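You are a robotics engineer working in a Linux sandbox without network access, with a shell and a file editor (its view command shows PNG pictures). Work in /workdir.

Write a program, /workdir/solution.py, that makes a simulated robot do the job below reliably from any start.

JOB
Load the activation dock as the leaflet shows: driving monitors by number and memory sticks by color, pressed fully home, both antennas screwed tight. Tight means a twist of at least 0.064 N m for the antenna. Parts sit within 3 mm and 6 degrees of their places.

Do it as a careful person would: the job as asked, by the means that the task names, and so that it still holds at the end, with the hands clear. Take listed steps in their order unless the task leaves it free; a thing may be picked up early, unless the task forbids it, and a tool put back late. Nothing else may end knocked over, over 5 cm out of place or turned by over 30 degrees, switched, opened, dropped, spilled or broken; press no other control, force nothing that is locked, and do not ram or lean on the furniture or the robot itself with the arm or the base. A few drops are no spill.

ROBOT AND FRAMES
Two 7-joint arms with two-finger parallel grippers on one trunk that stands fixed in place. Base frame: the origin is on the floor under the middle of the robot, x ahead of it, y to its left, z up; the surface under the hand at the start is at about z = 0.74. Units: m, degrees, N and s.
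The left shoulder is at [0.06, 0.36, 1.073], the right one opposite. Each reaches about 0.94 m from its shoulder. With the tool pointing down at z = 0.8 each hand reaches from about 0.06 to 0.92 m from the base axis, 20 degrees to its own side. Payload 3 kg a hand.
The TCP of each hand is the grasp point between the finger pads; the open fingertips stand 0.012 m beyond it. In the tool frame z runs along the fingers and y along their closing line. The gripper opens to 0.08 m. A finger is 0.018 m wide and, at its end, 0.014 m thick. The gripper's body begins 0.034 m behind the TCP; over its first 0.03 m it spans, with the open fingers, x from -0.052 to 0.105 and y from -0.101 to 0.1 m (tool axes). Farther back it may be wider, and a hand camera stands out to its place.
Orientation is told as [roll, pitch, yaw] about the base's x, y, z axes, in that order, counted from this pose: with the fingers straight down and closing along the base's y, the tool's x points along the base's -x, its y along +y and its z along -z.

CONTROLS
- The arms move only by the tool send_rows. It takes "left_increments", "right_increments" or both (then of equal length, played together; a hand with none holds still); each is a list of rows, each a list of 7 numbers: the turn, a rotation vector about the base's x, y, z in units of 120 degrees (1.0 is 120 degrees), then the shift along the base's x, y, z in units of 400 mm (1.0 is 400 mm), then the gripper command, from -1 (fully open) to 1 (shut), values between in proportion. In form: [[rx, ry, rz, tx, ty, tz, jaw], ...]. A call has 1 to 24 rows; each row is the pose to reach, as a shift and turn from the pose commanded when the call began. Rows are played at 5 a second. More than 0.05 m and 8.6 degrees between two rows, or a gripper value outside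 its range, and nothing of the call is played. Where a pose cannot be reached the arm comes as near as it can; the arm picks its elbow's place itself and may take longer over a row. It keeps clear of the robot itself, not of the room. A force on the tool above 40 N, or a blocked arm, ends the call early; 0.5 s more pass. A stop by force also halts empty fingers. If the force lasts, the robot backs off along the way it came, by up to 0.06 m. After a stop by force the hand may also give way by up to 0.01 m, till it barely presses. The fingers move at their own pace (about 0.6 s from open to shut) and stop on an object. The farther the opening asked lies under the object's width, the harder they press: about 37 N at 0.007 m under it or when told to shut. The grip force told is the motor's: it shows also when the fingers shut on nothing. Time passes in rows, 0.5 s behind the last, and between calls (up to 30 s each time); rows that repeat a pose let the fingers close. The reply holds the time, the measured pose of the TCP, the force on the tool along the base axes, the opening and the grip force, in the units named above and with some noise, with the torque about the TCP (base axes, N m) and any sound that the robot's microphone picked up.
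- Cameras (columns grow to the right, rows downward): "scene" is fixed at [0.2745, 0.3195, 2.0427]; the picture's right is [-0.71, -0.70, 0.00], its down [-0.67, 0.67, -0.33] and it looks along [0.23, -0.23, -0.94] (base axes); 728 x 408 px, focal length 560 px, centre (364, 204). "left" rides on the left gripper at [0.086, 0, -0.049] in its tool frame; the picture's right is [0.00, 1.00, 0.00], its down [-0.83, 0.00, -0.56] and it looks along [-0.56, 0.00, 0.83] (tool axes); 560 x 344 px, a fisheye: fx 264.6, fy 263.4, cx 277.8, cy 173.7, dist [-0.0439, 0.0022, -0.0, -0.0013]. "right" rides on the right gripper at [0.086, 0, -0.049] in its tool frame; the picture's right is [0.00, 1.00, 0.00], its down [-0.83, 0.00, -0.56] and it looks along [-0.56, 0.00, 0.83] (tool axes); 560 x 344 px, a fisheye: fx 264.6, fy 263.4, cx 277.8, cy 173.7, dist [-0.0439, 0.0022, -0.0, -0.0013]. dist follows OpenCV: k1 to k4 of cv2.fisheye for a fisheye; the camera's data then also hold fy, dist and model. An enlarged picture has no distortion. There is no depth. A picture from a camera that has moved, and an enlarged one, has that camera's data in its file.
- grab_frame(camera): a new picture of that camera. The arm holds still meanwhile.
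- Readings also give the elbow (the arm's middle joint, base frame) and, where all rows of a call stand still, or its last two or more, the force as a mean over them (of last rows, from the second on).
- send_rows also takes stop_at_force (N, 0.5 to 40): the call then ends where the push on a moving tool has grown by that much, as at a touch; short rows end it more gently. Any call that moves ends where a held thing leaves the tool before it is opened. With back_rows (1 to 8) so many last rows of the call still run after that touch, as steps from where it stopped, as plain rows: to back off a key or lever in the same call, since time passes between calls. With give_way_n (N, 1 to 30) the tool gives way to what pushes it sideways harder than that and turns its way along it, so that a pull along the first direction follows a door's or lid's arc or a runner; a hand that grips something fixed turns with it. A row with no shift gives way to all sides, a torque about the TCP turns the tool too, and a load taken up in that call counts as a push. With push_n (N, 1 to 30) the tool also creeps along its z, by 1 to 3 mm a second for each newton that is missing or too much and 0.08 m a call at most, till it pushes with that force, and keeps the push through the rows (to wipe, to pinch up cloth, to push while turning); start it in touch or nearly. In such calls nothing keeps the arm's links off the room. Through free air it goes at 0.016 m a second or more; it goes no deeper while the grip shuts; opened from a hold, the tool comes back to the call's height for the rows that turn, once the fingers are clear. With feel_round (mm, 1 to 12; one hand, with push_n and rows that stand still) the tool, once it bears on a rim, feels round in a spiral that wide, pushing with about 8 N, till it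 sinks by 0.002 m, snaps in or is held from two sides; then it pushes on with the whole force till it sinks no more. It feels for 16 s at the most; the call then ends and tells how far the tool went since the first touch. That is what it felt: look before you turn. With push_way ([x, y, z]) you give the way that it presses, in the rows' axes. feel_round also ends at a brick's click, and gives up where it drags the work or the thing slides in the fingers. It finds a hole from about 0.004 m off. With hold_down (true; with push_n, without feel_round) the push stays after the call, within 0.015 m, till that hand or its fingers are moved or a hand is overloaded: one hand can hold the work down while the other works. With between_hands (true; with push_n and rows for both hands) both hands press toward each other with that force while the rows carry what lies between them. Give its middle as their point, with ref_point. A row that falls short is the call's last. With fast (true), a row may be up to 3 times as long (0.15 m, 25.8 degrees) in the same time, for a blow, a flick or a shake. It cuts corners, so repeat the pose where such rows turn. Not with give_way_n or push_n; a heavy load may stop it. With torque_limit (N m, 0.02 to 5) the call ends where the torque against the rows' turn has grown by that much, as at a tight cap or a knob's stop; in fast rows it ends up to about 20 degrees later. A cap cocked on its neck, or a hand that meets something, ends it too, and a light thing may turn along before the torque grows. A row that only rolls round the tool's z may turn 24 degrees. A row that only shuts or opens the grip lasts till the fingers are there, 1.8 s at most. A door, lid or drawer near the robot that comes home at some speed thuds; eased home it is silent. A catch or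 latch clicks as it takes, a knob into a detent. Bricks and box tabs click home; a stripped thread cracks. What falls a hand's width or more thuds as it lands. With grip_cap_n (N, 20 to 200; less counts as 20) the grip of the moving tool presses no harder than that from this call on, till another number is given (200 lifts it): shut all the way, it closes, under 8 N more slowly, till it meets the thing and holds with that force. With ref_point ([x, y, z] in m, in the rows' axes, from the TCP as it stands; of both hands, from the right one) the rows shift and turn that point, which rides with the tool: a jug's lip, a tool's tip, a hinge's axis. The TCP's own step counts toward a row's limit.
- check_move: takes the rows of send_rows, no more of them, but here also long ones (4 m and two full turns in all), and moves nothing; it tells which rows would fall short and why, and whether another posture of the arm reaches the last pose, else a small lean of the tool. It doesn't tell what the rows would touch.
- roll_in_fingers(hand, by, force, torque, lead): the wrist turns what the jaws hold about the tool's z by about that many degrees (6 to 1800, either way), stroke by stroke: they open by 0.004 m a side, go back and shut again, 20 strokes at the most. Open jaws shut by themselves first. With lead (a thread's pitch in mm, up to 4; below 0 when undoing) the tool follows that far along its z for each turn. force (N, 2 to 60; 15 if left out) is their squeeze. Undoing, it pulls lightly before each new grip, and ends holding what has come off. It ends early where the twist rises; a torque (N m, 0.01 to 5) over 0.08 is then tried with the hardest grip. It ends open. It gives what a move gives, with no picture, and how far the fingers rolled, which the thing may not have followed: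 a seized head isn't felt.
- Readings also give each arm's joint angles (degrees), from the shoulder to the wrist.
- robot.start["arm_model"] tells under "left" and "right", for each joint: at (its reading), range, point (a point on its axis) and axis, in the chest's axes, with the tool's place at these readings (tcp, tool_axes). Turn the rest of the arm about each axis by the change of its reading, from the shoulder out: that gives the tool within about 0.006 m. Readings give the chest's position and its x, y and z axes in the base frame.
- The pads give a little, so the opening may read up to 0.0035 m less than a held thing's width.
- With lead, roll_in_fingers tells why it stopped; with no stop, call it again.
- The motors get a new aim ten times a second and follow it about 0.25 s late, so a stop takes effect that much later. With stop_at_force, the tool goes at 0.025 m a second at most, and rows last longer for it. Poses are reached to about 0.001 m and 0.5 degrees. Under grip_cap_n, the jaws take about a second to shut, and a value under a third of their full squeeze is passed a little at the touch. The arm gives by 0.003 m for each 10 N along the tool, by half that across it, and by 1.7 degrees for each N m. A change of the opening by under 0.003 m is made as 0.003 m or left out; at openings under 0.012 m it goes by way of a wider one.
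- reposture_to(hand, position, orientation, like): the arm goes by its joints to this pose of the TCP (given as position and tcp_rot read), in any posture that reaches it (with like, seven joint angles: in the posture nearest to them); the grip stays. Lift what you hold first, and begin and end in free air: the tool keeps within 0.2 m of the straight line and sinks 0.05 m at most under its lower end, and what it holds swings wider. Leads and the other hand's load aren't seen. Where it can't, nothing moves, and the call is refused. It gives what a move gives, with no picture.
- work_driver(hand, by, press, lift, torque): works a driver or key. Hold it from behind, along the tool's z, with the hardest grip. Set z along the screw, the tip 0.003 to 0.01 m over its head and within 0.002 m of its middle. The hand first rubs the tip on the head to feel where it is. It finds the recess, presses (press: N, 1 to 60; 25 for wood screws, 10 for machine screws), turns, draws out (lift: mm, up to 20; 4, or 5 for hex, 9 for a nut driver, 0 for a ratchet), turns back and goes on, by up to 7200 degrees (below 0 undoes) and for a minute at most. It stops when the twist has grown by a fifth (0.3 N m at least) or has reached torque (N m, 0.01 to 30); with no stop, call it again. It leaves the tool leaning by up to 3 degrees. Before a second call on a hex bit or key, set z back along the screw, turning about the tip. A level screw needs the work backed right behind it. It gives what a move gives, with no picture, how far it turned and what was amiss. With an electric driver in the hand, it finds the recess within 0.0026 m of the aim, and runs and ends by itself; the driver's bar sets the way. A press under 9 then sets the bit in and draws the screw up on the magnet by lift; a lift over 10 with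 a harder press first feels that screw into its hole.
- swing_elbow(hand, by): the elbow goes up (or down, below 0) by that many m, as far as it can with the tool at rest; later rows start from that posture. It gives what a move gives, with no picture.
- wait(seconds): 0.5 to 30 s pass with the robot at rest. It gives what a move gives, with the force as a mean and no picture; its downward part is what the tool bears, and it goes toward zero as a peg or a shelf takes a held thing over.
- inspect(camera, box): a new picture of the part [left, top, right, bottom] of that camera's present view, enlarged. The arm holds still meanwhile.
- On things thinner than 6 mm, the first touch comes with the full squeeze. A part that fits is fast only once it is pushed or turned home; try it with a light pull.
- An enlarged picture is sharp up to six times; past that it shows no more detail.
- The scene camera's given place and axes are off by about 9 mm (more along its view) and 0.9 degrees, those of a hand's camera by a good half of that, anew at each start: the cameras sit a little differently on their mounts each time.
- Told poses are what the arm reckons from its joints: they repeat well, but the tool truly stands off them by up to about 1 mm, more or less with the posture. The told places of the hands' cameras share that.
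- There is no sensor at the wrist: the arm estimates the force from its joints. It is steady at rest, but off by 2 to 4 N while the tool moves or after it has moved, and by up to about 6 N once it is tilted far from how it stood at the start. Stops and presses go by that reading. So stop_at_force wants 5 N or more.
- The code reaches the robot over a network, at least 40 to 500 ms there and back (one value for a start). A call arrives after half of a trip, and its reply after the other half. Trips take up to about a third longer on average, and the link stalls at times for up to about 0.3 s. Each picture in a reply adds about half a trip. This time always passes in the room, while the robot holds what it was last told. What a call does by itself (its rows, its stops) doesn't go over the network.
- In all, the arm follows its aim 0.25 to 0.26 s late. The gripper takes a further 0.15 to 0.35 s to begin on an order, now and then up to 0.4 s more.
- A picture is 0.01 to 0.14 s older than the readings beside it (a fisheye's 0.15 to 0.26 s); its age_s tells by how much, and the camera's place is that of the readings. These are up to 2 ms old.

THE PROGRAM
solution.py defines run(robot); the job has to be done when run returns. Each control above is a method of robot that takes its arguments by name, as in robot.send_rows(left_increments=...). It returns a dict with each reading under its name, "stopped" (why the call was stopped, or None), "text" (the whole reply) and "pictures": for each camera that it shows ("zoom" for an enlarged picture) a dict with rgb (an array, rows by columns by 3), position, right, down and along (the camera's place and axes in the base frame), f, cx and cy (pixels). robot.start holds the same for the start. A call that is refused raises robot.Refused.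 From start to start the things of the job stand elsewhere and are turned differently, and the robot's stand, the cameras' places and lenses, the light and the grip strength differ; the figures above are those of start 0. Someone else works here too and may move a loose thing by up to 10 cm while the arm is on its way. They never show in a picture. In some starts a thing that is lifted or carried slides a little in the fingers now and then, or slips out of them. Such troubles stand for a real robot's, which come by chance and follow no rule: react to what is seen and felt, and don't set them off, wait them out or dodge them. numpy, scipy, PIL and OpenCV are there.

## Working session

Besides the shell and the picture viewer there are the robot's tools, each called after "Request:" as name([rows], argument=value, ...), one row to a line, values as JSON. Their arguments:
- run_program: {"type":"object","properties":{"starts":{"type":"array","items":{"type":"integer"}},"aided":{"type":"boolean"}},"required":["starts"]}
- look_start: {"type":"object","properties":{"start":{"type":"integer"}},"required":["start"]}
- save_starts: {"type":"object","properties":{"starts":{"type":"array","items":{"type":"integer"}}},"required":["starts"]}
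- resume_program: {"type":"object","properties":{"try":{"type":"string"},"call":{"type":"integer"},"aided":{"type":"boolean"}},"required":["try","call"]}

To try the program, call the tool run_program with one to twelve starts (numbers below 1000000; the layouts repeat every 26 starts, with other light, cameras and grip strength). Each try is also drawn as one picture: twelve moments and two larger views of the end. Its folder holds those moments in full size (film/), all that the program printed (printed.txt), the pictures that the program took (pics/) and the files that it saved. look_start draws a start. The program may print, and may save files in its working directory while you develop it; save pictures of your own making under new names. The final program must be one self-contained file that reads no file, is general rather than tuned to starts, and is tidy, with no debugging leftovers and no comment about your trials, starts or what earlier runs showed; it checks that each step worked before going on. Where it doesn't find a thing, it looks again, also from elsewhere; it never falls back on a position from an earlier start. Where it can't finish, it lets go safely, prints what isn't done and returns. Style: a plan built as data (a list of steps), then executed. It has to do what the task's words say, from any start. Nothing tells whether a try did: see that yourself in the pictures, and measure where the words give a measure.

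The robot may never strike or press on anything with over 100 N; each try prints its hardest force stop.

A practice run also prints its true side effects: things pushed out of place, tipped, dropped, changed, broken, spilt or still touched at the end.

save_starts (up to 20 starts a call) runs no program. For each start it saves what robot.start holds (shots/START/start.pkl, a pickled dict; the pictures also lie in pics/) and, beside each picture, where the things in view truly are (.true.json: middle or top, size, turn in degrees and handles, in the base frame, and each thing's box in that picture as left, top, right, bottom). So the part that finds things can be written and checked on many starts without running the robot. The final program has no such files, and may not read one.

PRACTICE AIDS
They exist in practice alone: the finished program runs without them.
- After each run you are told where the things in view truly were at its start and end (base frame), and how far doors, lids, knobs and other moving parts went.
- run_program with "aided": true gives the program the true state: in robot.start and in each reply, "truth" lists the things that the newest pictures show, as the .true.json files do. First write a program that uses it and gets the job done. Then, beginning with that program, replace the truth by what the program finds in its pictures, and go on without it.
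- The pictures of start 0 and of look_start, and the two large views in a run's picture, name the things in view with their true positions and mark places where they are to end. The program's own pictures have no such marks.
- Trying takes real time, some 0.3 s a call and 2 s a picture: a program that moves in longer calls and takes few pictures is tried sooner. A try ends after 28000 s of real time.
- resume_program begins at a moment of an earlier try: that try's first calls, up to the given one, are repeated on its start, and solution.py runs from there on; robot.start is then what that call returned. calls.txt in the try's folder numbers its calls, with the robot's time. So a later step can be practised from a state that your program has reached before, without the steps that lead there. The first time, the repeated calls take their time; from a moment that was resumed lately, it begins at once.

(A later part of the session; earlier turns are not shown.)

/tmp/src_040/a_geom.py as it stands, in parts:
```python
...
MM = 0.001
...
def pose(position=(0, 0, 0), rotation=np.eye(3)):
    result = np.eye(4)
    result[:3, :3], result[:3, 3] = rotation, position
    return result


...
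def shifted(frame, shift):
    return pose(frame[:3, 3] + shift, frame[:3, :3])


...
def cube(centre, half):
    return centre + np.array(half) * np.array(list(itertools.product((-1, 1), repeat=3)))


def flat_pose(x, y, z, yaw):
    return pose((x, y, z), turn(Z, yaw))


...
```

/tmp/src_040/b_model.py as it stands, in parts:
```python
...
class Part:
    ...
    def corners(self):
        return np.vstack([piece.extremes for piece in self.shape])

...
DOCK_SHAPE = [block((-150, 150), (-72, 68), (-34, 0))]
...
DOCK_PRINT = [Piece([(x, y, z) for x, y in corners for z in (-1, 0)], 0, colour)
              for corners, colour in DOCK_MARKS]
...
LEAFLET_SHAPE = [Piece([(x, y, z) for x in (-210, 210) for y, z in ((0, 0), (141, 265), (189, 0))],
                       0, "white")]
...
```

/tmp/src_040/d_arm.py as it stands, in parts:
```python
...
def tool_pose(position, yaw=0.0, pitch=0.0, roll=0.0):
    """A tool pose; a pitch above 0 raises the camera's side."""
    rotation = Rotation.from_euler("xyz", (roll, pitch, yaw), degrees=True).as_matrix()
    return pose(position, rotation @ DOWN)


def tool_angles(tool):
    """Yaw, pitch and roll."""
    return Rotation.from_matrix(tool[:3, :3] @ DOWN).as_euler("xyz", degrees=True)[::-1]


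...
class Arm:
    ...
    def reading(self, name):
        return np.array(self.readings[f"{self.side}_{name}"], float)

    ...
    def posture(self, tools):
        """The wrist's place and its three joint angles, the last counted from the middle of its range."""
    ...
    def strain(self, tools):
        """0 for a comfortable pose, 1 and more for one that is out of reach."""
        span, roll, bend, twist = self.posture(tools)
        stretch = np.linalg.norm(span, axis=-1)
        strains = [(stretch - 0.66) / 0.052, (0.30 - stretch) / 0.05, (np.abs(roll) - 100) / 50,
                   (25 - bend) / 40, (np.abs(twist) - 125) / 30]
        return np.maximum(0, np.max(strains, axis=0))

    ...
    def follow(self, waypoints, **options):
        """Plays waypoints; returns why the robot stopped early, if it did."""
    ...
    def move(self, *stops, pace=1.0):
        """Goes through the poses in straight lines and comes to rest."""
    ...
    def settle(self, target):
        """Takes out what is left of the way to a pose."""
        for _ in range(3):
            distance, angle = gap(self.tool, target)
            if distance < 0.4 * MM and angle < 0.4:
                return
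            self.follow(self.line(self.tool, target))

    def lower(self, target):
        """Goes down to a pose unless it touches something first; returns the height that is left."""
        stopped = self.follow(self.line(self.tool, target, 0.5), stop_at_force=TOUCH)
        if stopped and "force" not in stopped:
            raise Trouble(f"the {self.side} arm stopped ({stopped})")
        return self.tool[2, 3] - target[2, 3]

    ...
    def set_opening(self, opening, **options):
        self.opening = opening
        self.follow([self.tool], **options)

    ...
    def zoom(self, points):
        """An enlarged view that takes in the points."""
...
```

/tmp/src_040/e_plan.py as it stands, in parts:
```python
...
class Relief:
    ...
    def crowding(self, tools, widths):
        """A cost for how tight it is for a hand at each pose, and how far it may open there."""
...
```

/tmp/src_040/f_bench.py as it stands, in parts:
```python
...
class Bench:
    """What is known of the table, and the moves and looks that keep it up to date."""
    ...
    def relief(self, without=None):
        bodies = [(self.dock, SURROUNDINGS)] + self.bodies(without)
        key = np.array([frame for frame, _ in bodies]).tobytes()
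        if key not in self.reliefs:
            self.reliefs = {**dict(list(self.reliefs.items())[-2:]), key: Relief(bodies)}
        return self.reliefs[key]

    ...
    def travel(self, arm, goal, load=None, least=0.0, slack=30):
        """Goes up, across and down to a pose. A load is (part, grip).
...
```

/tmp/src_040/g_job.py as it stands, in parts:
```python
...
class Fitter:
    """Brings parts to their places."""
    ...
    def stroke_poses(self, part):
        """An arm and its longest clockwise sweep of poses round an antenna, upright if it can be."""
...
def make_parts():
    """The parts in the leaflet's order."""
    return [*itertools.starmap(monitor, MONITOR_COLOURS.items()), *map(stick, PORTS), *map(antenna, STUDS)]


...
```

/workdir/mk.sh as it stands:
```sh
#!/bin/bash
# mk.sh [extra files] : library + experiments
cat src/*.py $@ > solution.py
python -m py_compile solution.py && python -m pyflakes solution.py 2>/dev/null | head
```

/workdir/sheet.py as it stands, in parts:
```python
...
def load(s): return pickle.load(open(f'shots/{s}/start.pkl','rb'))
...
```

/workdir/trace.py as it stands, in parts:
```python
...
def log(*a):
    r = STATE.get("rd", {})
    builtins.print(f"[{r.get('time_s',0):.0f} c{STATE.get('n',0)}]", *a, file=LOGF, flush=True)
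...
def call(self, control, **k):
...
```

```bash
cd /workdir; cat > body.py <<'E'

def yaw_of(arm, p):
    arm.zoom(cube(p.centre, 0.05))
    T = [t for t in arm.readings.get("truth") or [] if t["name"] == "antenna"]
    t = min(T, key=lambda t: np.linalg.norm(p.centre - t["centre"]))
    return {k: v for k, v in t.items() if k not in ("box", "name", "size")}

def run(robot):
    start = pickle.load(open("/workdir/shots/0/start.pkl", "rb"))
    class Fake: pass
    fake = Fake(); fake.start = start
    b = Bench(fake, make_parts()); b.robot = robot
    for a in b.arms: a.robot = robot
    r = b.arms[0].call("wait", seconds=0.5)
    far = r["time_s"] > 2000
    b.dock = flat_pose(*((0.783, 0.145) if far else (0.733, 0.095)), 0.774, -90)
    b.fixtures = {"dock": (b.dock, DOCK_SHAPE + DOCK_PRINT), "leaflet": (b.dock @ pose((0, 0.19, -0.034)), LEAFLET_SHAPE)}
    for p in b.parts: p.pose = p.home = b.dock @ pose(np.array(p.slot) * MM)
    f = Fitter(b); p = b.parts[-1]
    arm, sweep = f.stroke_poses(p)
    lift = (p.corners[:, 2].max() + 0.02) * Z
    try:
        if not far:
            ups = [(arm2.strain(t), i, arm2, t) for arm2 in b.arms for i, t in enumerate(tool_pose(p.centre + 7 * MM * Z, y) for y in range(0, 360, 10))
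                   if abs(arm2.posture(t)[3]) < 40 and b.relief(p).crowding(t[None], np.array([0.013]))[0][0] < 1.5]
            s, _, arm, t = min(ups, key=lambda u: u[:2]); log("upright", arm.side, s, tool_angles(t))
            b.travel(arm, shifted(t, lift), slack=12)
            arm.set_opening(0.026); arm.settle(shifted(t, lift)); log("before", yaw_of(arm, p))
            log("left", arm.lower(t)); arm.settle(t)
            for torque in (0.064, 0.064, 0.078, 0.09):
                r = arm.call("roll_in_fingers", hand=arm.side, by=60, force=25, torque=torque, lead=0.7); arm.opening = arm.width
                log(torque, r["text"].replace("\n", " | ")[:400]); log("after", yaw_of(arm, p))
        else:
            b.travel(arm, shifted(sweep[0], lift), slack=12)
            arm.set_opening(0.026); arm.settle(shifted(sweep[0], lift)); log("before", yaw_of(arm, p))
            log("left", arm.lower(sweep[0]))
            def moment(): 
                r = arm.call("wait", seconds=1.0); return f"M={arm.reading('moment')*1000} F={arm.force} grip={arm.reading('grasp_force')} w={arm.width*1000:.1f}"
            for opening in (0.026, 0, 0.026, 0):
                arm.move(sweep[0]); arm.settle(sweep[0]); arm.set_opening(opening); log("opening", opening, moment())
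                for k in range(1, min(len(sweep), 7)):
                    arm.follow([sweep[k]]); log("  step", k, moment())
                arm.set_opening(0.026); log("  opened", moment()); log("after", yaw_of(arm, p))
    except Exception: log(traceback.format_exc()); raise
E
./mk.sh trace.py body.py
```

```text
(no output)
```

Request:
resume_program(try="040_start191", call=685, aided=true)

```text
start 191: the program ran to its end; ended at 1469 s after 16 calls; force stops 0; side effects: none; picture: runs/041_start191/film.png
truly, at the start (base frame, m): driving monitor middle [0.549, 0.048, 0.752], turned -33.0 degrees; driving monitor middle [0.839, 0.299, 0.768], turned 82.0 degrees; driving monitor middle [0.724, -0.134, 0.768], turned -90.0 degrees; driving monitor middle [0.538, 0.152, 0.752], turned 22.0 degrees; driving monitor middle [0.774, 0.309, 0.768], turned -98.0 degrees; driving monitor middle [0.659, -0.133, 0.768], turned -91.0 degrees; memory stick middle [0.624, -0.188, 0.773], turned -91.0 degrees; memory stick middle [0.748, 0.368, 0.773], turned -98.0 degrees; antenna middle [0.694, -0.189, 0.778], turned -91.0 degrees; antenna middle [0.817, 0.358, 0.778], turned -98.0 degrees; plug-in holder middle [0.659, -0.155, 0.75], turned -91.0 degrees; display sign middle [0.61, -0.395, 0.76], turned -96.0 degrees; plug-in holder middle [0.778, 0.331, 0.75], turned -98.0 degrees; umbrella canopy middle [0.76, -0.38, 0.768], turned -90.0 degrees; foot ring middle [0.57, -0.535, 0.745], turned -90.0 degrees
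truly, at the end (base frame, m): driving monitor middle [0.766, 0.165, 0.782], turned -90.0 degrees; driving monitor middle [0.766, 0.095, 0.782], turned -90.0 degrees; driving monitor middle [0.766, 0.025, 0.782], turned -90.0 degrees; driving monitor middle [0.7, 0.165, 0.782], turned -90.0 degrees; driving monitor middle [0.7, 0.095, 0.782], turned -90.0 degrees; driving monitor middle [0.7, 0.025, 0.782], turned -90.0 degrees; memory stick middle [0.7, 0.223, 0.787], turned -90.0 degrees; memory stick middle [0.7, -0.033, 0.787], turned -90.0 degrees; antenna middle [0.776, -0.033, 0.807], turned -43.0 degrees; antenna middle [0.776, 0.223, 0.807], turned -95.0 degrees; plug-in holder middle [0.659, -0.155, 0.75], turned -90.0 degrees; leaflet middle [1.029, 0.09, 0.873], turned -93.0 degrees; umbrella canopy middle [0.76, -0.38, 0.768], turned -90.0 degrees; plug-in holder middle [0.777, 0.331, 0.75], turned -98.0 degrees; display sign middle [0.61, -0.395, 0.76], turned -96.0 degrees
```

```bash
cd /workdir; cut -c1-520 runs/041_start191/trace.txt
```

```text
[1408 c1] stroke_poses right 21 [104.  -8.   0.] cpu1
[1408 c1] upright right 0.7907241848644946 [30.  0.  0.]
[1417 c7] before {'centre': [0.776, -0.033, 0.807], 'yaw': -48.0, 'tilt': 0, 'foot_top_z': [0.776, 0.838]}
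[1420 c8]       r {'stop_at_force': 7.0} p=[775.9 -32.8 814.2] ang=[29.9  0.   0. ] F=[0.6 1.5 1.1] Mz=0.010 w=26.4  
[1420 c8] left 0.00019999999999997797
[1432 c9]       roll 60 0.0 2 the twist at the wrist rose to the torque asked for  p=[776.1 -33.3 814.6] ang=[28.7  0.   0. ] F=[ 0.4  2.8 -0.4] Mz=0.050 w=21.3
[1432 c9] 0.064 time_s: 1432.5 | left_position: [0.4202, 0.5, 1.0192] | left_tcp_rot: [0.0, -0.1, -0.2] | left_ft_force: [-0.8, 0.1, 0.0] | left_mean force: [-0.77, 0.14, 0.02] | left_moment: [-0.03, -0.06, -0.2] | left_width: 0.0796 | left_grasp_force: 0.0 | left_joint angles: [4.7, -27.1, -25.8, 151.8, -14.2, 53.8, -10.3] | left_elbow: [-0.015, 0.4021, 1.3881] | right_position: [0.7761, -0.0333, 0.8146] | right
[1432 c10] after {'centre': [0.776, -0.033, 0.807], 'yaw': -45.0, 'tilt': 0, 'foot_top_z': [0.776, 0.838]}
[1445 c11]       roll 60 2.0 2 the twist at the wrist rose to the torque asked for  p=[776.  -33.3 814.6] ang=[27.5  0.   0.1] F=[1.3 2.8 1.8] Mz=-0.090 w=21.3
[1445 c11] 0.064 time_s: 1444.7 | left_position: [0.4202, 0.5, 1.0192] | left_tcp_rot: [0.0, -0.1, -0.2] | left_ft_force: [-0.8, 0.1, -0.1] | left_mean force: [-0.83, 0.13, -0.02] | left_moment: [-0.03, -0.06, -0.21] | left_width: 0.0796 | left_grasp_force: 0.0 | left_joint angles: [4.7, -27.1, -25.8, 151.8, -14.2, 53.8, -10.3] | left_elbow: [-0.015, 0.4021, 1.3881] | right_position: [0.776, -0.0333, 0.8146] | rig
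[1445 c12] after {'centre': [0.776, -0.033, 0.807], 'yaw': -45.0, 'tilt': 0, 'foot_top_z': [0.776, 0.838]}
[1457 c13]       roll 60 0.0 2 the twist at the wrist rose to the torque asked for  p=[776.  -33.4 814.6] ang=[27.1  0.   0.1] F=[ 0.2  3.5 -0.6] Mz=0.050 w=21.3
[1457 c13] 0.078 time_s: 1456.8 | left_position: [0.4202, 0.5, 1.0192] | left_tcp_rot: [0.0, -0.1, -0.2] | left_ft_force: [-0.7, 0.2, 0.0] | left_mean force: [-0.75, 0.11, -0.02] | left_moment: [-0.03, -0.05, -0.22] | left_width: 0.0796 | left_grasp_force: 0.1 | left_joint angles: [4.7, -27.1, -25.8, 151.8, -14.2, 53.8, -10.3] | left_elbow: [-0.015, 0.4021, 1.3881] | right_position: [0.776, -0.0334, 0.8146] | righ
[1457 c14] after {'centre': [0.776, -0.033, 0.807], 'yaw': -43.0, 'tilt': 0, 'foot_top_z': [0.776, 0.838]}
[1469 c15]       roll 60 2.0 2 the twist at the wrist rose to the torque asked for  p=[776.  -33.4 814.8] ang=[26.5  0.   0.1] F=[ 0.2  1.2 -1.1] Mz=-0.010 w=21.3
[1469 c15] 0.09 time_s: 1469.0 | left_position: [0.4202, 0.5, 1.0192] | left_tcp_rot: [0.0, -0.1, -0.2] | left_ft_force: [-0.8, 0.1, -0.1] | left_mean force: [-0.74, 0.11, -0.08] | left_moment: [-0.04, -0.03, -0.21] | left_width: 0.0796 | left_grasp_force: 0.0 | left_joint angles: [4.7, -27.1, -25.8, 151.8, -14.2, 53.8, -10.3] | left_elbow: [-0.015, 0.4021, 1.3881] | right_position: [0.776, -0.0334, 0.8148] | rig
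[1469 c16] after {'centre': [0.776, -0.033, 0.807], 'yaw': -43.0, 'tilt': 0, 'foot_top_z': [0.776, 0.838]}
```

Request:
resume_program(try="040_start194", call=1160, aided=true)

```text
start 194: the program ran to its end; ended at 2481 s after 94 calls; force stops 0; side effects: none; picture: runs/042_start194/film.png
truly, at the start (base frame, m): driving monitor middle [0.606, 0.046, 0.752], turned -21.0 degrees; driving monitor middle [0.897, 0.367, 0.752], turned 154.0 degrees; driving monitor middle [0.821, -0.055, 0.768], turned -98.0 degrees; driving monitor middle [0.613, 0.251, 0.752], turned 46.0 degrees; driving monitor middle [0.697, 0.372, 0.768], turned -83.0 degrees; driving monitor middle [0.757, -0.046, 0.768], turned -98.0 degrees; memory stick middle [0.714, -0.095, 0.773], turned -98.0 degrees; memory stick middle [0.656, 0.422, 0.773], turned -83.0 degrees; antenna middle [0.784, -0.105, 0.778], turned -98.0 degrees; antenna middle [0.725, 0.431, 0.778], turned -83.0 degrees; plug-in holder middle [0.694, 0.394, 0.75], turned -83.0 degrees; display sign middle [0.66, -0.345, 0.76], turned -96.0 degrees; plug-in holder middle [0.754, -0.068, 0.75], turned -98.0 degrees; umbrella canopy middle [0.81, -0.33, 0.768], turned -90.0 degrees; foot ring middle [0.62, -0.485, 0.745], turned -90.0 degrees
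truly, at the end (base frame, m): driving monitor middle [0.816, 0.215, 0.782], turned -90.0 degrees; driving monitor middle [0.816, 0.145, 0.782], turned -90.0 degrees; driving monitor middle [0.816, 0.075, 0.782], turned -89.0 degrees; driving monitor middle [0.75, 0.215, 0.782], turned -90.0 degrees; driving monitor middle [0.75, 0.145, 0.782], turned -90.0 degrees; driving monitor middle [0.75, 0.075, 0.782], turned -90.0 degrees; memory stick middle [0.75, 0.273, 0.787], turned -90.0 degrees; memory stick middle [0.75, 0.017, 0.787], turned -90.0 degrees; antenna middle [0.826, 0.017, 0.807], turned -142.0 degrees; antenna middle [0.826, 0.273, 0.807], turned -126.0 degrees; plug-in holder middle [0.754, -0.068, 0.75], turned -98.0 degrees; leaflet middle [1.076, 0.143, 0.873], turned -99.0 degrees; foot ring middle [0.62, -0.485, 0.745], turned -90.0 degrees; umbrella canopy middle [0.81, -0.33, 0.768], turned -90.0 degrees; display sign middle [0.66, -0.345, 0.76], turned -96.0 degrees; plug-in holder middle [0.694, 0.394, 0.75], turned -83.0 degrees
```

```bash
cd /workdir; ./mk.sh; cmp solution.py runs/040_start186/solution.py && echo "identical to the version of run 040"; cut -c1-260 runs/042_start194/trace.txt
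```

```text
identical to the version of run 040
[2348 c1] stroke_poses left 9 [  8. -24.   0.] cpu1
[2353 c2]       hop l  p=[825.9  17.1 900. ] ang=[  8.1 -23.9  -0. ] F=[2.9 1.6 1.7] Mz=-0.370 w=79.9 dq [ 1.  0. -1.  0.  2. -0. -1.]
[2359 c8] before {'centre': [0.826, 0.017, 0.807], 'yaw': -142.0, 'tilt': 0, 'foot_top_z': [0.776, 0.838]}
[2363 c9]       l {'stop_at_force': 7.0} p=[825.9  17.1 813.5] ang=[  8.1 -23.8  -0. ] F=[2.6 0.6 2. ] Mz=-0.240 w=26.3  
[2363 c9] left -0.000500000000000056
[2370 c15] opening 0.026 M=[-120.  390. -230.] F=[2.8 1.2 0.6] grip=0.2 w=26.3
[2373 c17]   step 1 M=[ 150.  230. -280.] F=[ 0.4 -0.6  1.4] grip=0.1 w=26.3
[2375 c19]   step 2 M=[  30.  340. -300.] F=[2.  0.9 2. ] grip=0.0 w=26.3
[2378 c21]   step 3 M=[-100.  340. -240.] F=[ 1.5 -0.1  1.9] grip=0.0 w=26.3
[2381 c23]   step 4 M=[  70.  200. -190.] F=[ 1.1 -0.7  1.7] grip=0.1 w=26.3
[2384 c25]   step 5 M=[   0.  370. -430.] F=[1.4 0.1 2.4] grip=0.1 w=26.3
[2387 c27]   step 6 M=[ 400.  300. -170.] F=[ 1.8 -2.   2.4] grip=0.0 w=26.3
[2390 c29]   opened M=[ 400.  260. -200.] F=[ 1.6 -1.9  2.4] grip=0.1 w=26.3
[2390 c30] after {'centre': [0.826, 0.017, 0.807], 'yaw': -142.0, 'tilt': 0, 'foot_top_z': [0.776, 0.838]}
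[2399 c36] opening 0 M=[ 110.  340. -220.] F=[ 4.2 -1.3  1.2] grip=44.5 w=12.4
[2402 c38]   step 1 M=[ 250.  300. -450.] F=[-3.4 -1.5  0.9] grip=43.9 w=12.4
[2404 c40]   step 2 M=[  70.  500. -290.] F=[-0.4 -1.3  0.9] grip=43.8 w=12.4
[2407 c42]   step 3 M=[   0.  340. -330.] F=[ 0.6 -3.1 -0.7] grip=43.5 w=12.4
[2410 c44]   step 4 M=[240. 150. -10.] F=[-0.5 -4.6 -3.2] grip=44.2 w=12.3
[2413 c46]   step 5 M=[ -80.  320. -390.] F=[ 1.7 -1.6 -1.9] grip=44.3 w=12.4
[2416 c48]   step 6 M=[ 160.  250. -250.] F=[ 0.1 -4.  -5.1] grip=43.8 w=12.3
[2420 c50]   opened M=[ 210.  190. -290.] F=[ 2.2 -0.8 -0.4] grip=0.0 w=26.3
[2420 c51] after {'centre': [0.826, 0.017, 0.807], 'yaw': -142.0, 'tilt': 0, 'foot_top_z': [0.776, 0.838]}
[2430 c58] opening 0.026 M=[ -70.  250. -210.] F=[1.3 1.1 0. ] grip=0.1 w=26.3
[2433 c60]   step 1 M=[ -20.  250. -310.] F=[0.9 0.8 1.1] grip=0.0 w=26.3
[2436 c62]   step 2 M=[ 140.  410. -140.] F=[ 1.7 -1.5  1.2] grip=0.1 w=26.3
[2438 c64]   step 3 M=[   0.  550. -310.] F=[2.3 0.  1.1] grip=0.0 w=26.3
[2441 c66]   step 4 M=[ 100.  250. -240.] F=[1.  0.5 1.8] grip=0.0 w=26.3
[2444 c68]   step 5 M=[ 140.  230. -310.] F=[ 1.3 -0.7  1.3] grip=0.0 w=26.3
[2448 c70]   step 6 M=[ 240.  300. -300.] F=[ 1.8 -1.1  1.6] grip=0.0 w=26.3
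[2450 c72]   opened M=[ 240.  290. -290.] F=[ 1.8 -1.2  1.5] grip=0.1 w=26.3
[2450 c73] after {'centre': [0.826, 0.017, 0.807], 'yaw': -142.0, 'tilt': 0, 'foot_top_z': [0.776, 0.838]}
[2460 c79] opening 0 M=[-160.  330. -190.] F=[3.5 2.7 1.8] grip=44.2 w=12.3
[2463 c81]   step 1 M=[  30.  460. -240.] F=[-1.5  2.9  2. ] grip=43.6 w=12.3
[2466 c83]   step 2 M=[  0. 380. -80.] F=[0.2 1.9 1.1] grip=44.0 w=12.3
[2469 c85]   step 3 M=[ 160.  180. -150.] F=[-1.6  0.1  1.7] grip=43.8 w=12.3
[2472 c87]   step 4 M=[ -60.  270. -150.] F=[0.1 3.  1.2] grip=44.2 w=12.3
[2474 c89]   step 5 M=[ 130.  130. -160.] F=[-0.3 -0.9  0.7] grip=44.2 w=12.3
[2477 c91]   step 6 M=[120. 390. -90.] F=[ 2.6 -2.5  2. ] grip=43.7 w=12.2
[2480 c93]   opened M=[ 140.  320. -120.] F=[ 2.5 -0.9  1.5] grip=0.0 w=26.2
[2480 c94] after {'centre': [0.826, 0.017, 0.807], 'yaw': -142.0, 'tilt': 0, 'foot_top_z': [0.776, 0.838]}
```

```bash
cd /workdir; cat src/c_vision.py
```

```text
# ---------------------------------------------------------------- pictures

# The nominal place of a hand camera in the tool frame (x right, y down, z along the view).
CAMERA = pose((0.086, 0, -0.0493), turn(Y, -34.23) @ turn(Z, 90))


def ramp(value, low, high):
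    return np.clip((value - low) / (high - low), 0, 1)


def likeness(rgb, colour):
    """From 0 to 1, how well white-balanced pixels match a named colour."""
    shape = rgb.shape[:-1]
    hsv = cv2.cvtColor(np.ascontiguousarray(rgb, np.float32).reshape(-1, 1, 3), cv2.COLOR_RGB2HSV)
    hue, saturation, value = (hsv[:, 0, channel].reshape(shape) for channel in range(3))
    if colour == "black":
        return ramp(value, 0.62, 0.22)
    if colour == "white":
        return ramp(rgb.min(axis=-1), 0.40, 1.0) * ramp(saturation, 0.30, 0.10)
    wanted, slack, least = COLOURS[colour]
    match = ramp(np.abs(wrapped(hue - wanted)), slack + 5, slack - 5) * ramp(value, 0.10, 0.22)
    match *= ramp(saturation, least - 0.12, least + 0.12)
    return match * ramp(saturation, 0.68, 0.56) if colour == "wood" else match


class View:
    """A white-balanced picture and the camera that took it; a hand's comes with its opening and TCP."""

    def __init__(self, picture, opening=0.0, tcp=None):
        self.lens, self.opening = picture, opening
        axes = Rotation.from_matrix(np.transpose([picture[name] for name in ("right", "down", "along")]))
        self.told = pose(picture["position"], axes.as_matrix())
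        if tcp is not None:
            self.told = pose(tcp, axes.as_matrix() @ CAMERA[:3, :3].T) @ CAMERA
        self.raw = cv2.GaussianBlur(picture["rgb"].astype(np.float32), (0, 0), 0.8)
        self.adjust(180.0, np.eye(4))

    def adjust(self, white, mount, shift=np.zeros(3)):
        """Sets the white balance, the camera's error on its mount and the arm's own error."""
        self.image = self.raw / np.float32(white)
        self.tool = shifted(self.told, shift) @ inverse(CAMERA)
        self.camera = shifted(self.told, shift) @ mount
        self.eye = self.camera[:3, 3]

    def pixels(self, points):
        return project(self.lens, apply(inverse(self.camera), points))

    def shows(self, points, border=2):
        height, width = self.image.shape[:2]
        pixels = self.pixels(points)
        inside = ((pixels >= border) & (pixels < (width - border, height - border))).all(axis=-1)
        if self.lens.get("model") == "fisheye":
            inside &= np.linalg.norm(pixels - (width / 2, height / 2), axis=-1) < 0.48 * width
        return inside

    def colours(self, points):
        """The colours seen towards an (m, n, 3) array of points."""
        pixels = self.pixels(points).astype(np.float32)
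        return cv2.remap(self.image, pixels, None, cv2.INTER_LINEAR, borderMode=cv2.BORDER_REPLICATE)

    def pixel_size(self, point):
        return np.linalg.norm(point - self.eye) / self.lens["f"]


def project(lens, local):
    """Pixels of points given in the camera's own frame."""
    if lens.get("model") == "fisheye":
        radius = np.maximum(np.hypot(local[..., 0], local[..., 1]), 1e-9)
        theta = np.arctan2(radius, local[..., 2])
        bent = theta * (1 + sum(k * np.minimum(theta, 1.3) ** (2 * i + 2)
                                for i, k in enumerate(lens["dist"])))
        flat = local[..., :2] * (bent / radius)[..., None]
    else:
        flat = local[..., :2] / np.maximum(local[..., 2:], 1e-3)
    return flat * (lens["f"], lens.get("fy", lens["f"])) + (lens["cx"], lens["cy"])


def plane_grid(frame, half_x, half_y, spacing):
    """Points of the frame's xy plane, laid out like a picture with x to the right and y up."""
    xs = np.arange(-round(half_x / spacing), round(half_x / spacing) + 1) * spacing
    ys = np.arange(round(half_y / spacing), -round(half_y / spacing) - 1, -1) * spacing
    return apply(frame, np.stack(np.broadcast_arrays(xs[None, :], ys[:, None], 0.0), axis=-1))


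def own_hand(view):
    """The parts of the gripper that stand in a hand camera's view."""
    fingers = [view.tool @ pose(rotation=turn(Z, yaw)) @ pose(view.opening / 2 * Y) for yaw in (0, 180)]
    return [(view.tool, PALM)] + [(frame, FINGER) for frame in fingers]


def hidden(eye, points, bodies, margin=0.0):
    """Which points lie behind one of the bodies, each a (pose, pieces) pair."""
    mask = np.zeros(len(points), bool)
    rays = unit(points - eye)
    for frame, pieces in bodies:
        back = inverse(frame)
        for piece in pieces:
            towards = apply(frame, piece.middle) - eye
            near = rays @ towards > np.sqrt(max(0, towards @ towards - (piece.size + 2 * margin) ** 2))
            if near.any():
                mask[near] |= piece.crossing(apply(back, eye), apply(back, points[near]), margin) < 1
    return mask


def telling(view, points, colour, bodies, margin=1 * MM):
    """Which points the view shows, neither behind a known thing nor before one of that colour."""
    alike = [(frame, [piece for piece in pieces if piece.colour == colour]) for frame, pieces in bodies]
    seen = view.shows(points)
    seen[seen] = ~hidden(view.eye, points[seen], [*own_hand(view), *bodies], margin)
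    seen[seen] = ~hidden(view.eye, 3 * points[seen] - 2 * view.eye, alike, 2 * margin)
    return seen


# ---------------------------------------------------------------- fitting shapes to edges

def silhouette(pieces, spacing=1.2 * MM):
    """An edge model: for an eye in the thing's frame, it yields (points, normals, colour)."""
    def edges(eye):
        for piece in pieces:
            if piece.colour is None:
                continue
            points, normals = piece.outline(eye, spacing)
            keep = np.ones(len(points), bool)
            for other in pieces:
                if other is not piece:
                    at = other.crossing(eye, points + 0.4 * MM * normals)
                    keep &= np.isinf(at) if other.colour == piece.colour else at > 1
            yield points[keep], normals[keep], piece.colour
    return edges


def printed(marks, spacing=2.5 * MM, corner=2 * MM):
    """An edge model of flat polygons in the thing's xy plane."""
    samples = {}
    for corners, colour in marks:
        corners = np.c_[np.array(corners, float) * MM, np.zeros(len(corners))]
        for a, b in zip(corners, np.roll(corners, -1, axis=0)):
            length, way = np.linalg.norm(b - a), unit(b - a)
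            along = np.linspace(corner, length - corner, max(2, int(length / spacing)))
            samples.setdefault(colour, []).extend((a + s * way, way) for s in along)
    samples = {colour: np.array(pairs) for colour, pairs in samples.items()}

    def edges(eye):
        for colour, pairs in samples.items():
            points, ways = pairs[:, 0], pairs[:, 1]
            yield points, unit(np.cross(ways, eye - points)), colour
    return edges


DOCK_EDGES = printed(DOCK_MARKS)


def pad_edges(eye):
    """An edge model of the dark pads of the open fingers, in the tool frame."""
    points, normals = [], []
    for side in (-1, 1):
        for a, b, outward in (((10.55, 42, 8.06), (10.55, 47, 8.06), Z),
                              ((10.55, 48.14, 8.06), (10.75, 48.08, -7.25), Y),
                              ((10.75, 46.73, -7.25), (-5.6, 46.73, -7.25), Y),
                              ((-5.6, 42, -7.25), (-5.6, 45.7, -7.25), -Z)):
            a, b, outward = (np.array(v) * (MM, side * MM, MM) for v in (a, b, outward))
            normal = unit(np.cross(a - eye, b - eye))
            points.extend(np.linspace(a, b, 14)[1:-1])
            normals.extend([normal * np.sign(normal @ outward)] * 12)
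    yield np.array(points), np.array(normals), "black"


def measure_edges(view, model, frame, reach, bodies=()):
    """Looks across the model's edges for where each colour ends.

    Returns the points and normals, how far out the edge was seen, and how clearly.
    """
    found = [np.empty((0, 8))]
    for points, normals, colour in model(apply(inverse(frame), view.eye)):
        points, normals = apply(frame, points), normals @ frame[:3, :3].T
        keep = view.shows(points + reach * normals) & view.shows(points - reach * normals)
        if model is not pad_edges:
            keep &= telling(view, points, colour, bodies, np.clip(reach, 0.8 * MM, 1.5 * MM))
        points, normals = points[keep], normals[keep]
        if not len(points):
            continue
        step = max(0.7 * view.pixel_size(points.mean(axis=0)), reach / 20)
        count = int(np.ceil(reach / step)) + 4
        offsets = np.arange(-count, count + 1) * step
        strip = points[:, None] + offsets[None, :, None] * normals[:, None]
        aside = 1.5 * step * unit(np.cross(normals, points - view.eye))[:, None]
        profile = sum(view.colours(strip + k * aside) for k in (-1, 0, 1)) / 3
        drop = cv2.filter2D(likeness(profile, colour).astype(np.float32), -1,
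                            np.float32([[1, 2.2, 2, 0, -2, -2.2, -1]]) / 5.2)
        peak = 4 + (drop * (1 - 0.4 * (offsets / offsets[-1]) ** 2))[:, 4:-4].argmax(axis=1)
        index = np.arange(len(peak))
        window = profile[index[:, None], peak[:, None] + np.arange(-4, 5)]
        contrast = unit(window[:, 0] - window[:, -1])
        slope = np.maximum(-(np.diff(window, axis=1) * contrast[:, None]).sum(axis=2), 1e-6) ** 2
        fine = slope @ np.arange(-3.5, 4) / slope.sum(axis=1)
        found.append(np.c_[points, normals, offsets[peak] + fine * step,
                           ramp(drop[index, peak], 0.03, 0.18)])
    found = np.vstack(found)
    return found[:, :3], found[:, 3:6], found[:, 6], found[:, 7]


def robust_step(jacobian, offsets, weights, scale, stiffness, pull):
    """Least squares that shrugs off stray edges, with springs that pull the step towards `pull`."""
    step = np.zeros(jacobian.shape[1])
    for softness in (4, 2, 1, 1, 1):
        trust = weights / (1 + ((jacobian @ step - offsets) / (softness * scale)) ** 2) ** 2
        normal = jacobian.T @ (jacobian * trust[:, None]) + stiffness
        step = np.linalg.solve(normal, jacobian.T @ (trust * offsets) + stiffness @ pull)
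    return step


def springs(firmness, axes=np.eye(3)):
    """Stiffness against three shifts and three turns along the given axes.

    A firmness of 1 holds as one edge point would (for turns, one that is 20 mm out).
    """
    rotation = np.kron(np.eye(2), axes)
    return rotation @ np.diag(np.array(firmness) * np.repeat([1, 0.02 ** 2], 3)) @ rotation.T


FREE, FIXED = 0.02, 1e5
ON_A_LEVEL = springs([FREE, FREE, FIXED, FIXED, FIXED, FREE])
PLUMB = springs([FREE, FREE, FREE, FIXED, FIXED, FREE])
ANY_WAY = springs([FREE] * 6)


def fit(views, model, start, stiffness, reaches=(4, 2.5, 1.2, 0.7), bodies=()):
    """Fits a pose to the edges in the views; returns it and the share of edges that agree."""
    frame, agreement = start, 0.0
    for reach in np.array(reaches) * MM:
        measured = [measure_edges(view, model, frame, reach, bodies) for view in views]
        points, normals, offsets, weights = (np.concatenate(part) for part in zip(*measured))
        if len(points) < 10:
            return start, 0.0
        jacobian = np.c_[normals, np.cross(points - frame[:3, 3], normals)]
        step = robust_step(jacobian, offsets, weights, 0.3 * reach, stiffness,
                           difference(start, frame))
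        frame = nudged(frame, step)
        agreement = np.mean(weights * (np.abs(jacobian @ step - offsets) < 0.5 * reach))
    return frame, agreement


# ---------------------------------------------------------------- the dock

def match_pattern(image, grid, pattern, half_sizes, yaws):
    """Slides and turns a pattern (1 mm a pixel, origin in the middle) over a picture of a plane.

    Returns the best correlation and the pattern's pose there.
    """
    spacing = np.linalg.norm(grid[0, 1] - grid[0, 0])
    image = np.float32(image + 0.3 * (np.indices(image.shape).sum(axis=0) % 2))
    pattern = cv2.GaussianBlur(pattern, (0, 0), 0.8 * spacing / MM)
    best = (-1, None)
    for yaw in yaws:
        local = plane_grid(flat_pose(0, 0, 0, -yaw), *half_sizes, spacing)[..., :2] / MM
        template = cv2.remap(pattern, np.float32(local * (1, -1) + len(pattern) // 2), None,
                             cv2.INTER_LINEAR, borderMode=cv2.BORDER_REPLICATE)
        _, score, _, (column, row) = cv2.minMaxLoc(
            cv2.matchTemplate(image, template, cv2.TM_CCOEFF_NORMED))
        if score > best[0]:
            middle = grid[row + template.shape[0] // 2, column + template.shape[1] // 2]
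            best = score, flat_pose(*middle, yaw + heading(grid[0, 1] - grid[0, 0]))
    return best


def drawn(polygons, background, size=441):
    """A pattern from (corners in mm, value) pairs."""
    pattern = np.full((size, size), background, np.float32)
    for corners, value in polygons:
        cv2.fillConvexPoly(pattern, np.int32(np.round(np.array(corners) * (1, -1) + size // 2)), value)
    return pattern


def spot_dock(views):
    """The dock's rough pose by its pattern of sockets, and the view that shows it best."""
    grid = plane_grid(flat_pose(0.7, 0, TABLE + DOCK_HEIGHT, -90), 0.5, 0.35, 3 * MM)
    pattern = drawn([(corners, float(colour == "white")) for corners, colour in DOCK_MARKS[:12]], 0.5)
    matches = [(*match_pattern(view.colours(grid).mean(axis=2), grid, pattern, (0.111, 0.066),
                               range(-40, 41, 2)), view) for view in views]
    score, dock, view = max(matches, key=lambda match: match[0])
    if score < 0.5:
        raise Trouble("the dock is not in view")
    return dock, view


def dock_white(view, dock):
    """The raw colour of the white socket frames."""
    spots = [[(x + dx, y + dy, 0) for dx in (-18, -6, 6, 18) for dy in (-12, 12)]
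             for x, y in SOCKETS.values()]
    pixels = view.pixels(apply(dock, np.array(spots) * MM)).astype(np.float32)
    return np.median(cv2.remap(view.raw, pixels, None, cv2.INTER_LINEAR).reshape(-1, 3), axis=0)


def fit_mount(dock_views, pad_view, dock, mount, white):
    """Fits the camera's mount and the dock's pose together; also gives the share that agrees."""
    stiffness = np.zeros((12, 12))
    stiffness[:6, :6] = springs([FREE, FREE, FREE, 1e4, 1e4, FREE])
    stiffness[6:, 6:] = ANY_WAY
    for reach in np.array([8, 6, 4, 2.5, 1.5, 1.2]) * MM:
        rows = []
        for view in (pad_view, *dock_views):
            view.adjust(white, mount)
            on_dock = view is not pad_view
            points, normals, offsets, weights = (
                measure_edges(view, DOCK_EDGES, dock, reach) if on_dock
                else measure_edges(view, pad_edges, view.tool, reach / 2))
            axes = view.camera[:3, :3]
            rows.append(np.c_[on_dock * np.c_[normals, np.cross(points - dock[:3, 3], normals)],
                              -normals @ axes, -np.cross(points - view.eye, normals) @ axes,
                              offsets, weights * (1 if on_dock else 10)])
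        stacked = np.vstack(rows)
        level = flat_pose(*dock[:2, 3], TABLE + DOCK_HEIGHT, heading(dock[:3, 0]))
        step = robust_step(stacked[:, :12], stacked[:, 12], stacked[:, 13], 0.35 * reach, stiffness,
                           np.r_[difference(level, dock), np.zeros(6)])
        dock, mount = nudged(dock, step[:6]), mount @ nudged(np.eye(4), step[6:])
    shares = [np.average(np.abs(part[:, :12] @ step - part[:, 12]) < 0.6 * MM, weights=part[:, 13] + 0.1)
              if len(part) else 0 for part in rows]
    return dock, mount, (np.mean(shares) + min(shares)) / 2


def calibrate(dock_views, pad_view):
    """The dock's pose, the camera's true mount and its white, by the first guess that works out."""
    rough, clearest = spot_dock(dock_views)
    slide = springs([FREE, FREE, 3, 300, 300, FREE])
    rough, _ = fit([clearest], DOCK_EDGES, rough, slide, (6, 3, 2))
    white = dock_white(clearest, rough)
    pad_view.adjust(white, np.eye(4))
    pads, _ = fit([pad_view], pad_edges, pad_view.tool, springs([FREE] * 3 + [30] * 3),
                  (12, 8, 5, 3, 1.5))
    guesses = [inverse(pad_view.told) @ pad_view.tool @ inverse(pads) @ pad_view.told, np.eye(4)]
    guesses += [pose(shift) for shift in (*np.eye(3) * 0.007, *np.eye(3) * -0.007, *cube(0, [0.006] * 3))]
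    best = (None, None, 0)
    for mount in guesses:
        clearest.adjust(white, mount)
        seen = clearest.camera @ inverse(clearest.told) @ rough
        drop = (seen[2, 3] - TABLE - DOCK_HEIGHT) / (clearest.eye[2] - seen[2, 3])
        spot = seen[:3, 3] + drop * (seen[:3, 3] - clearest.eye)
        found = fit_mount(dock_views, pad_view, flat_pose(*spot, heading(seen[:3, 0])), mount, white)
        best = max(best, found, key=lambda result: result[2])
        if best[2] > 0.85:
            break
    if best[2] < 0.72:
        raise Trouble("a hand camera could not be set by the dock")
    return *best[:2], white
```

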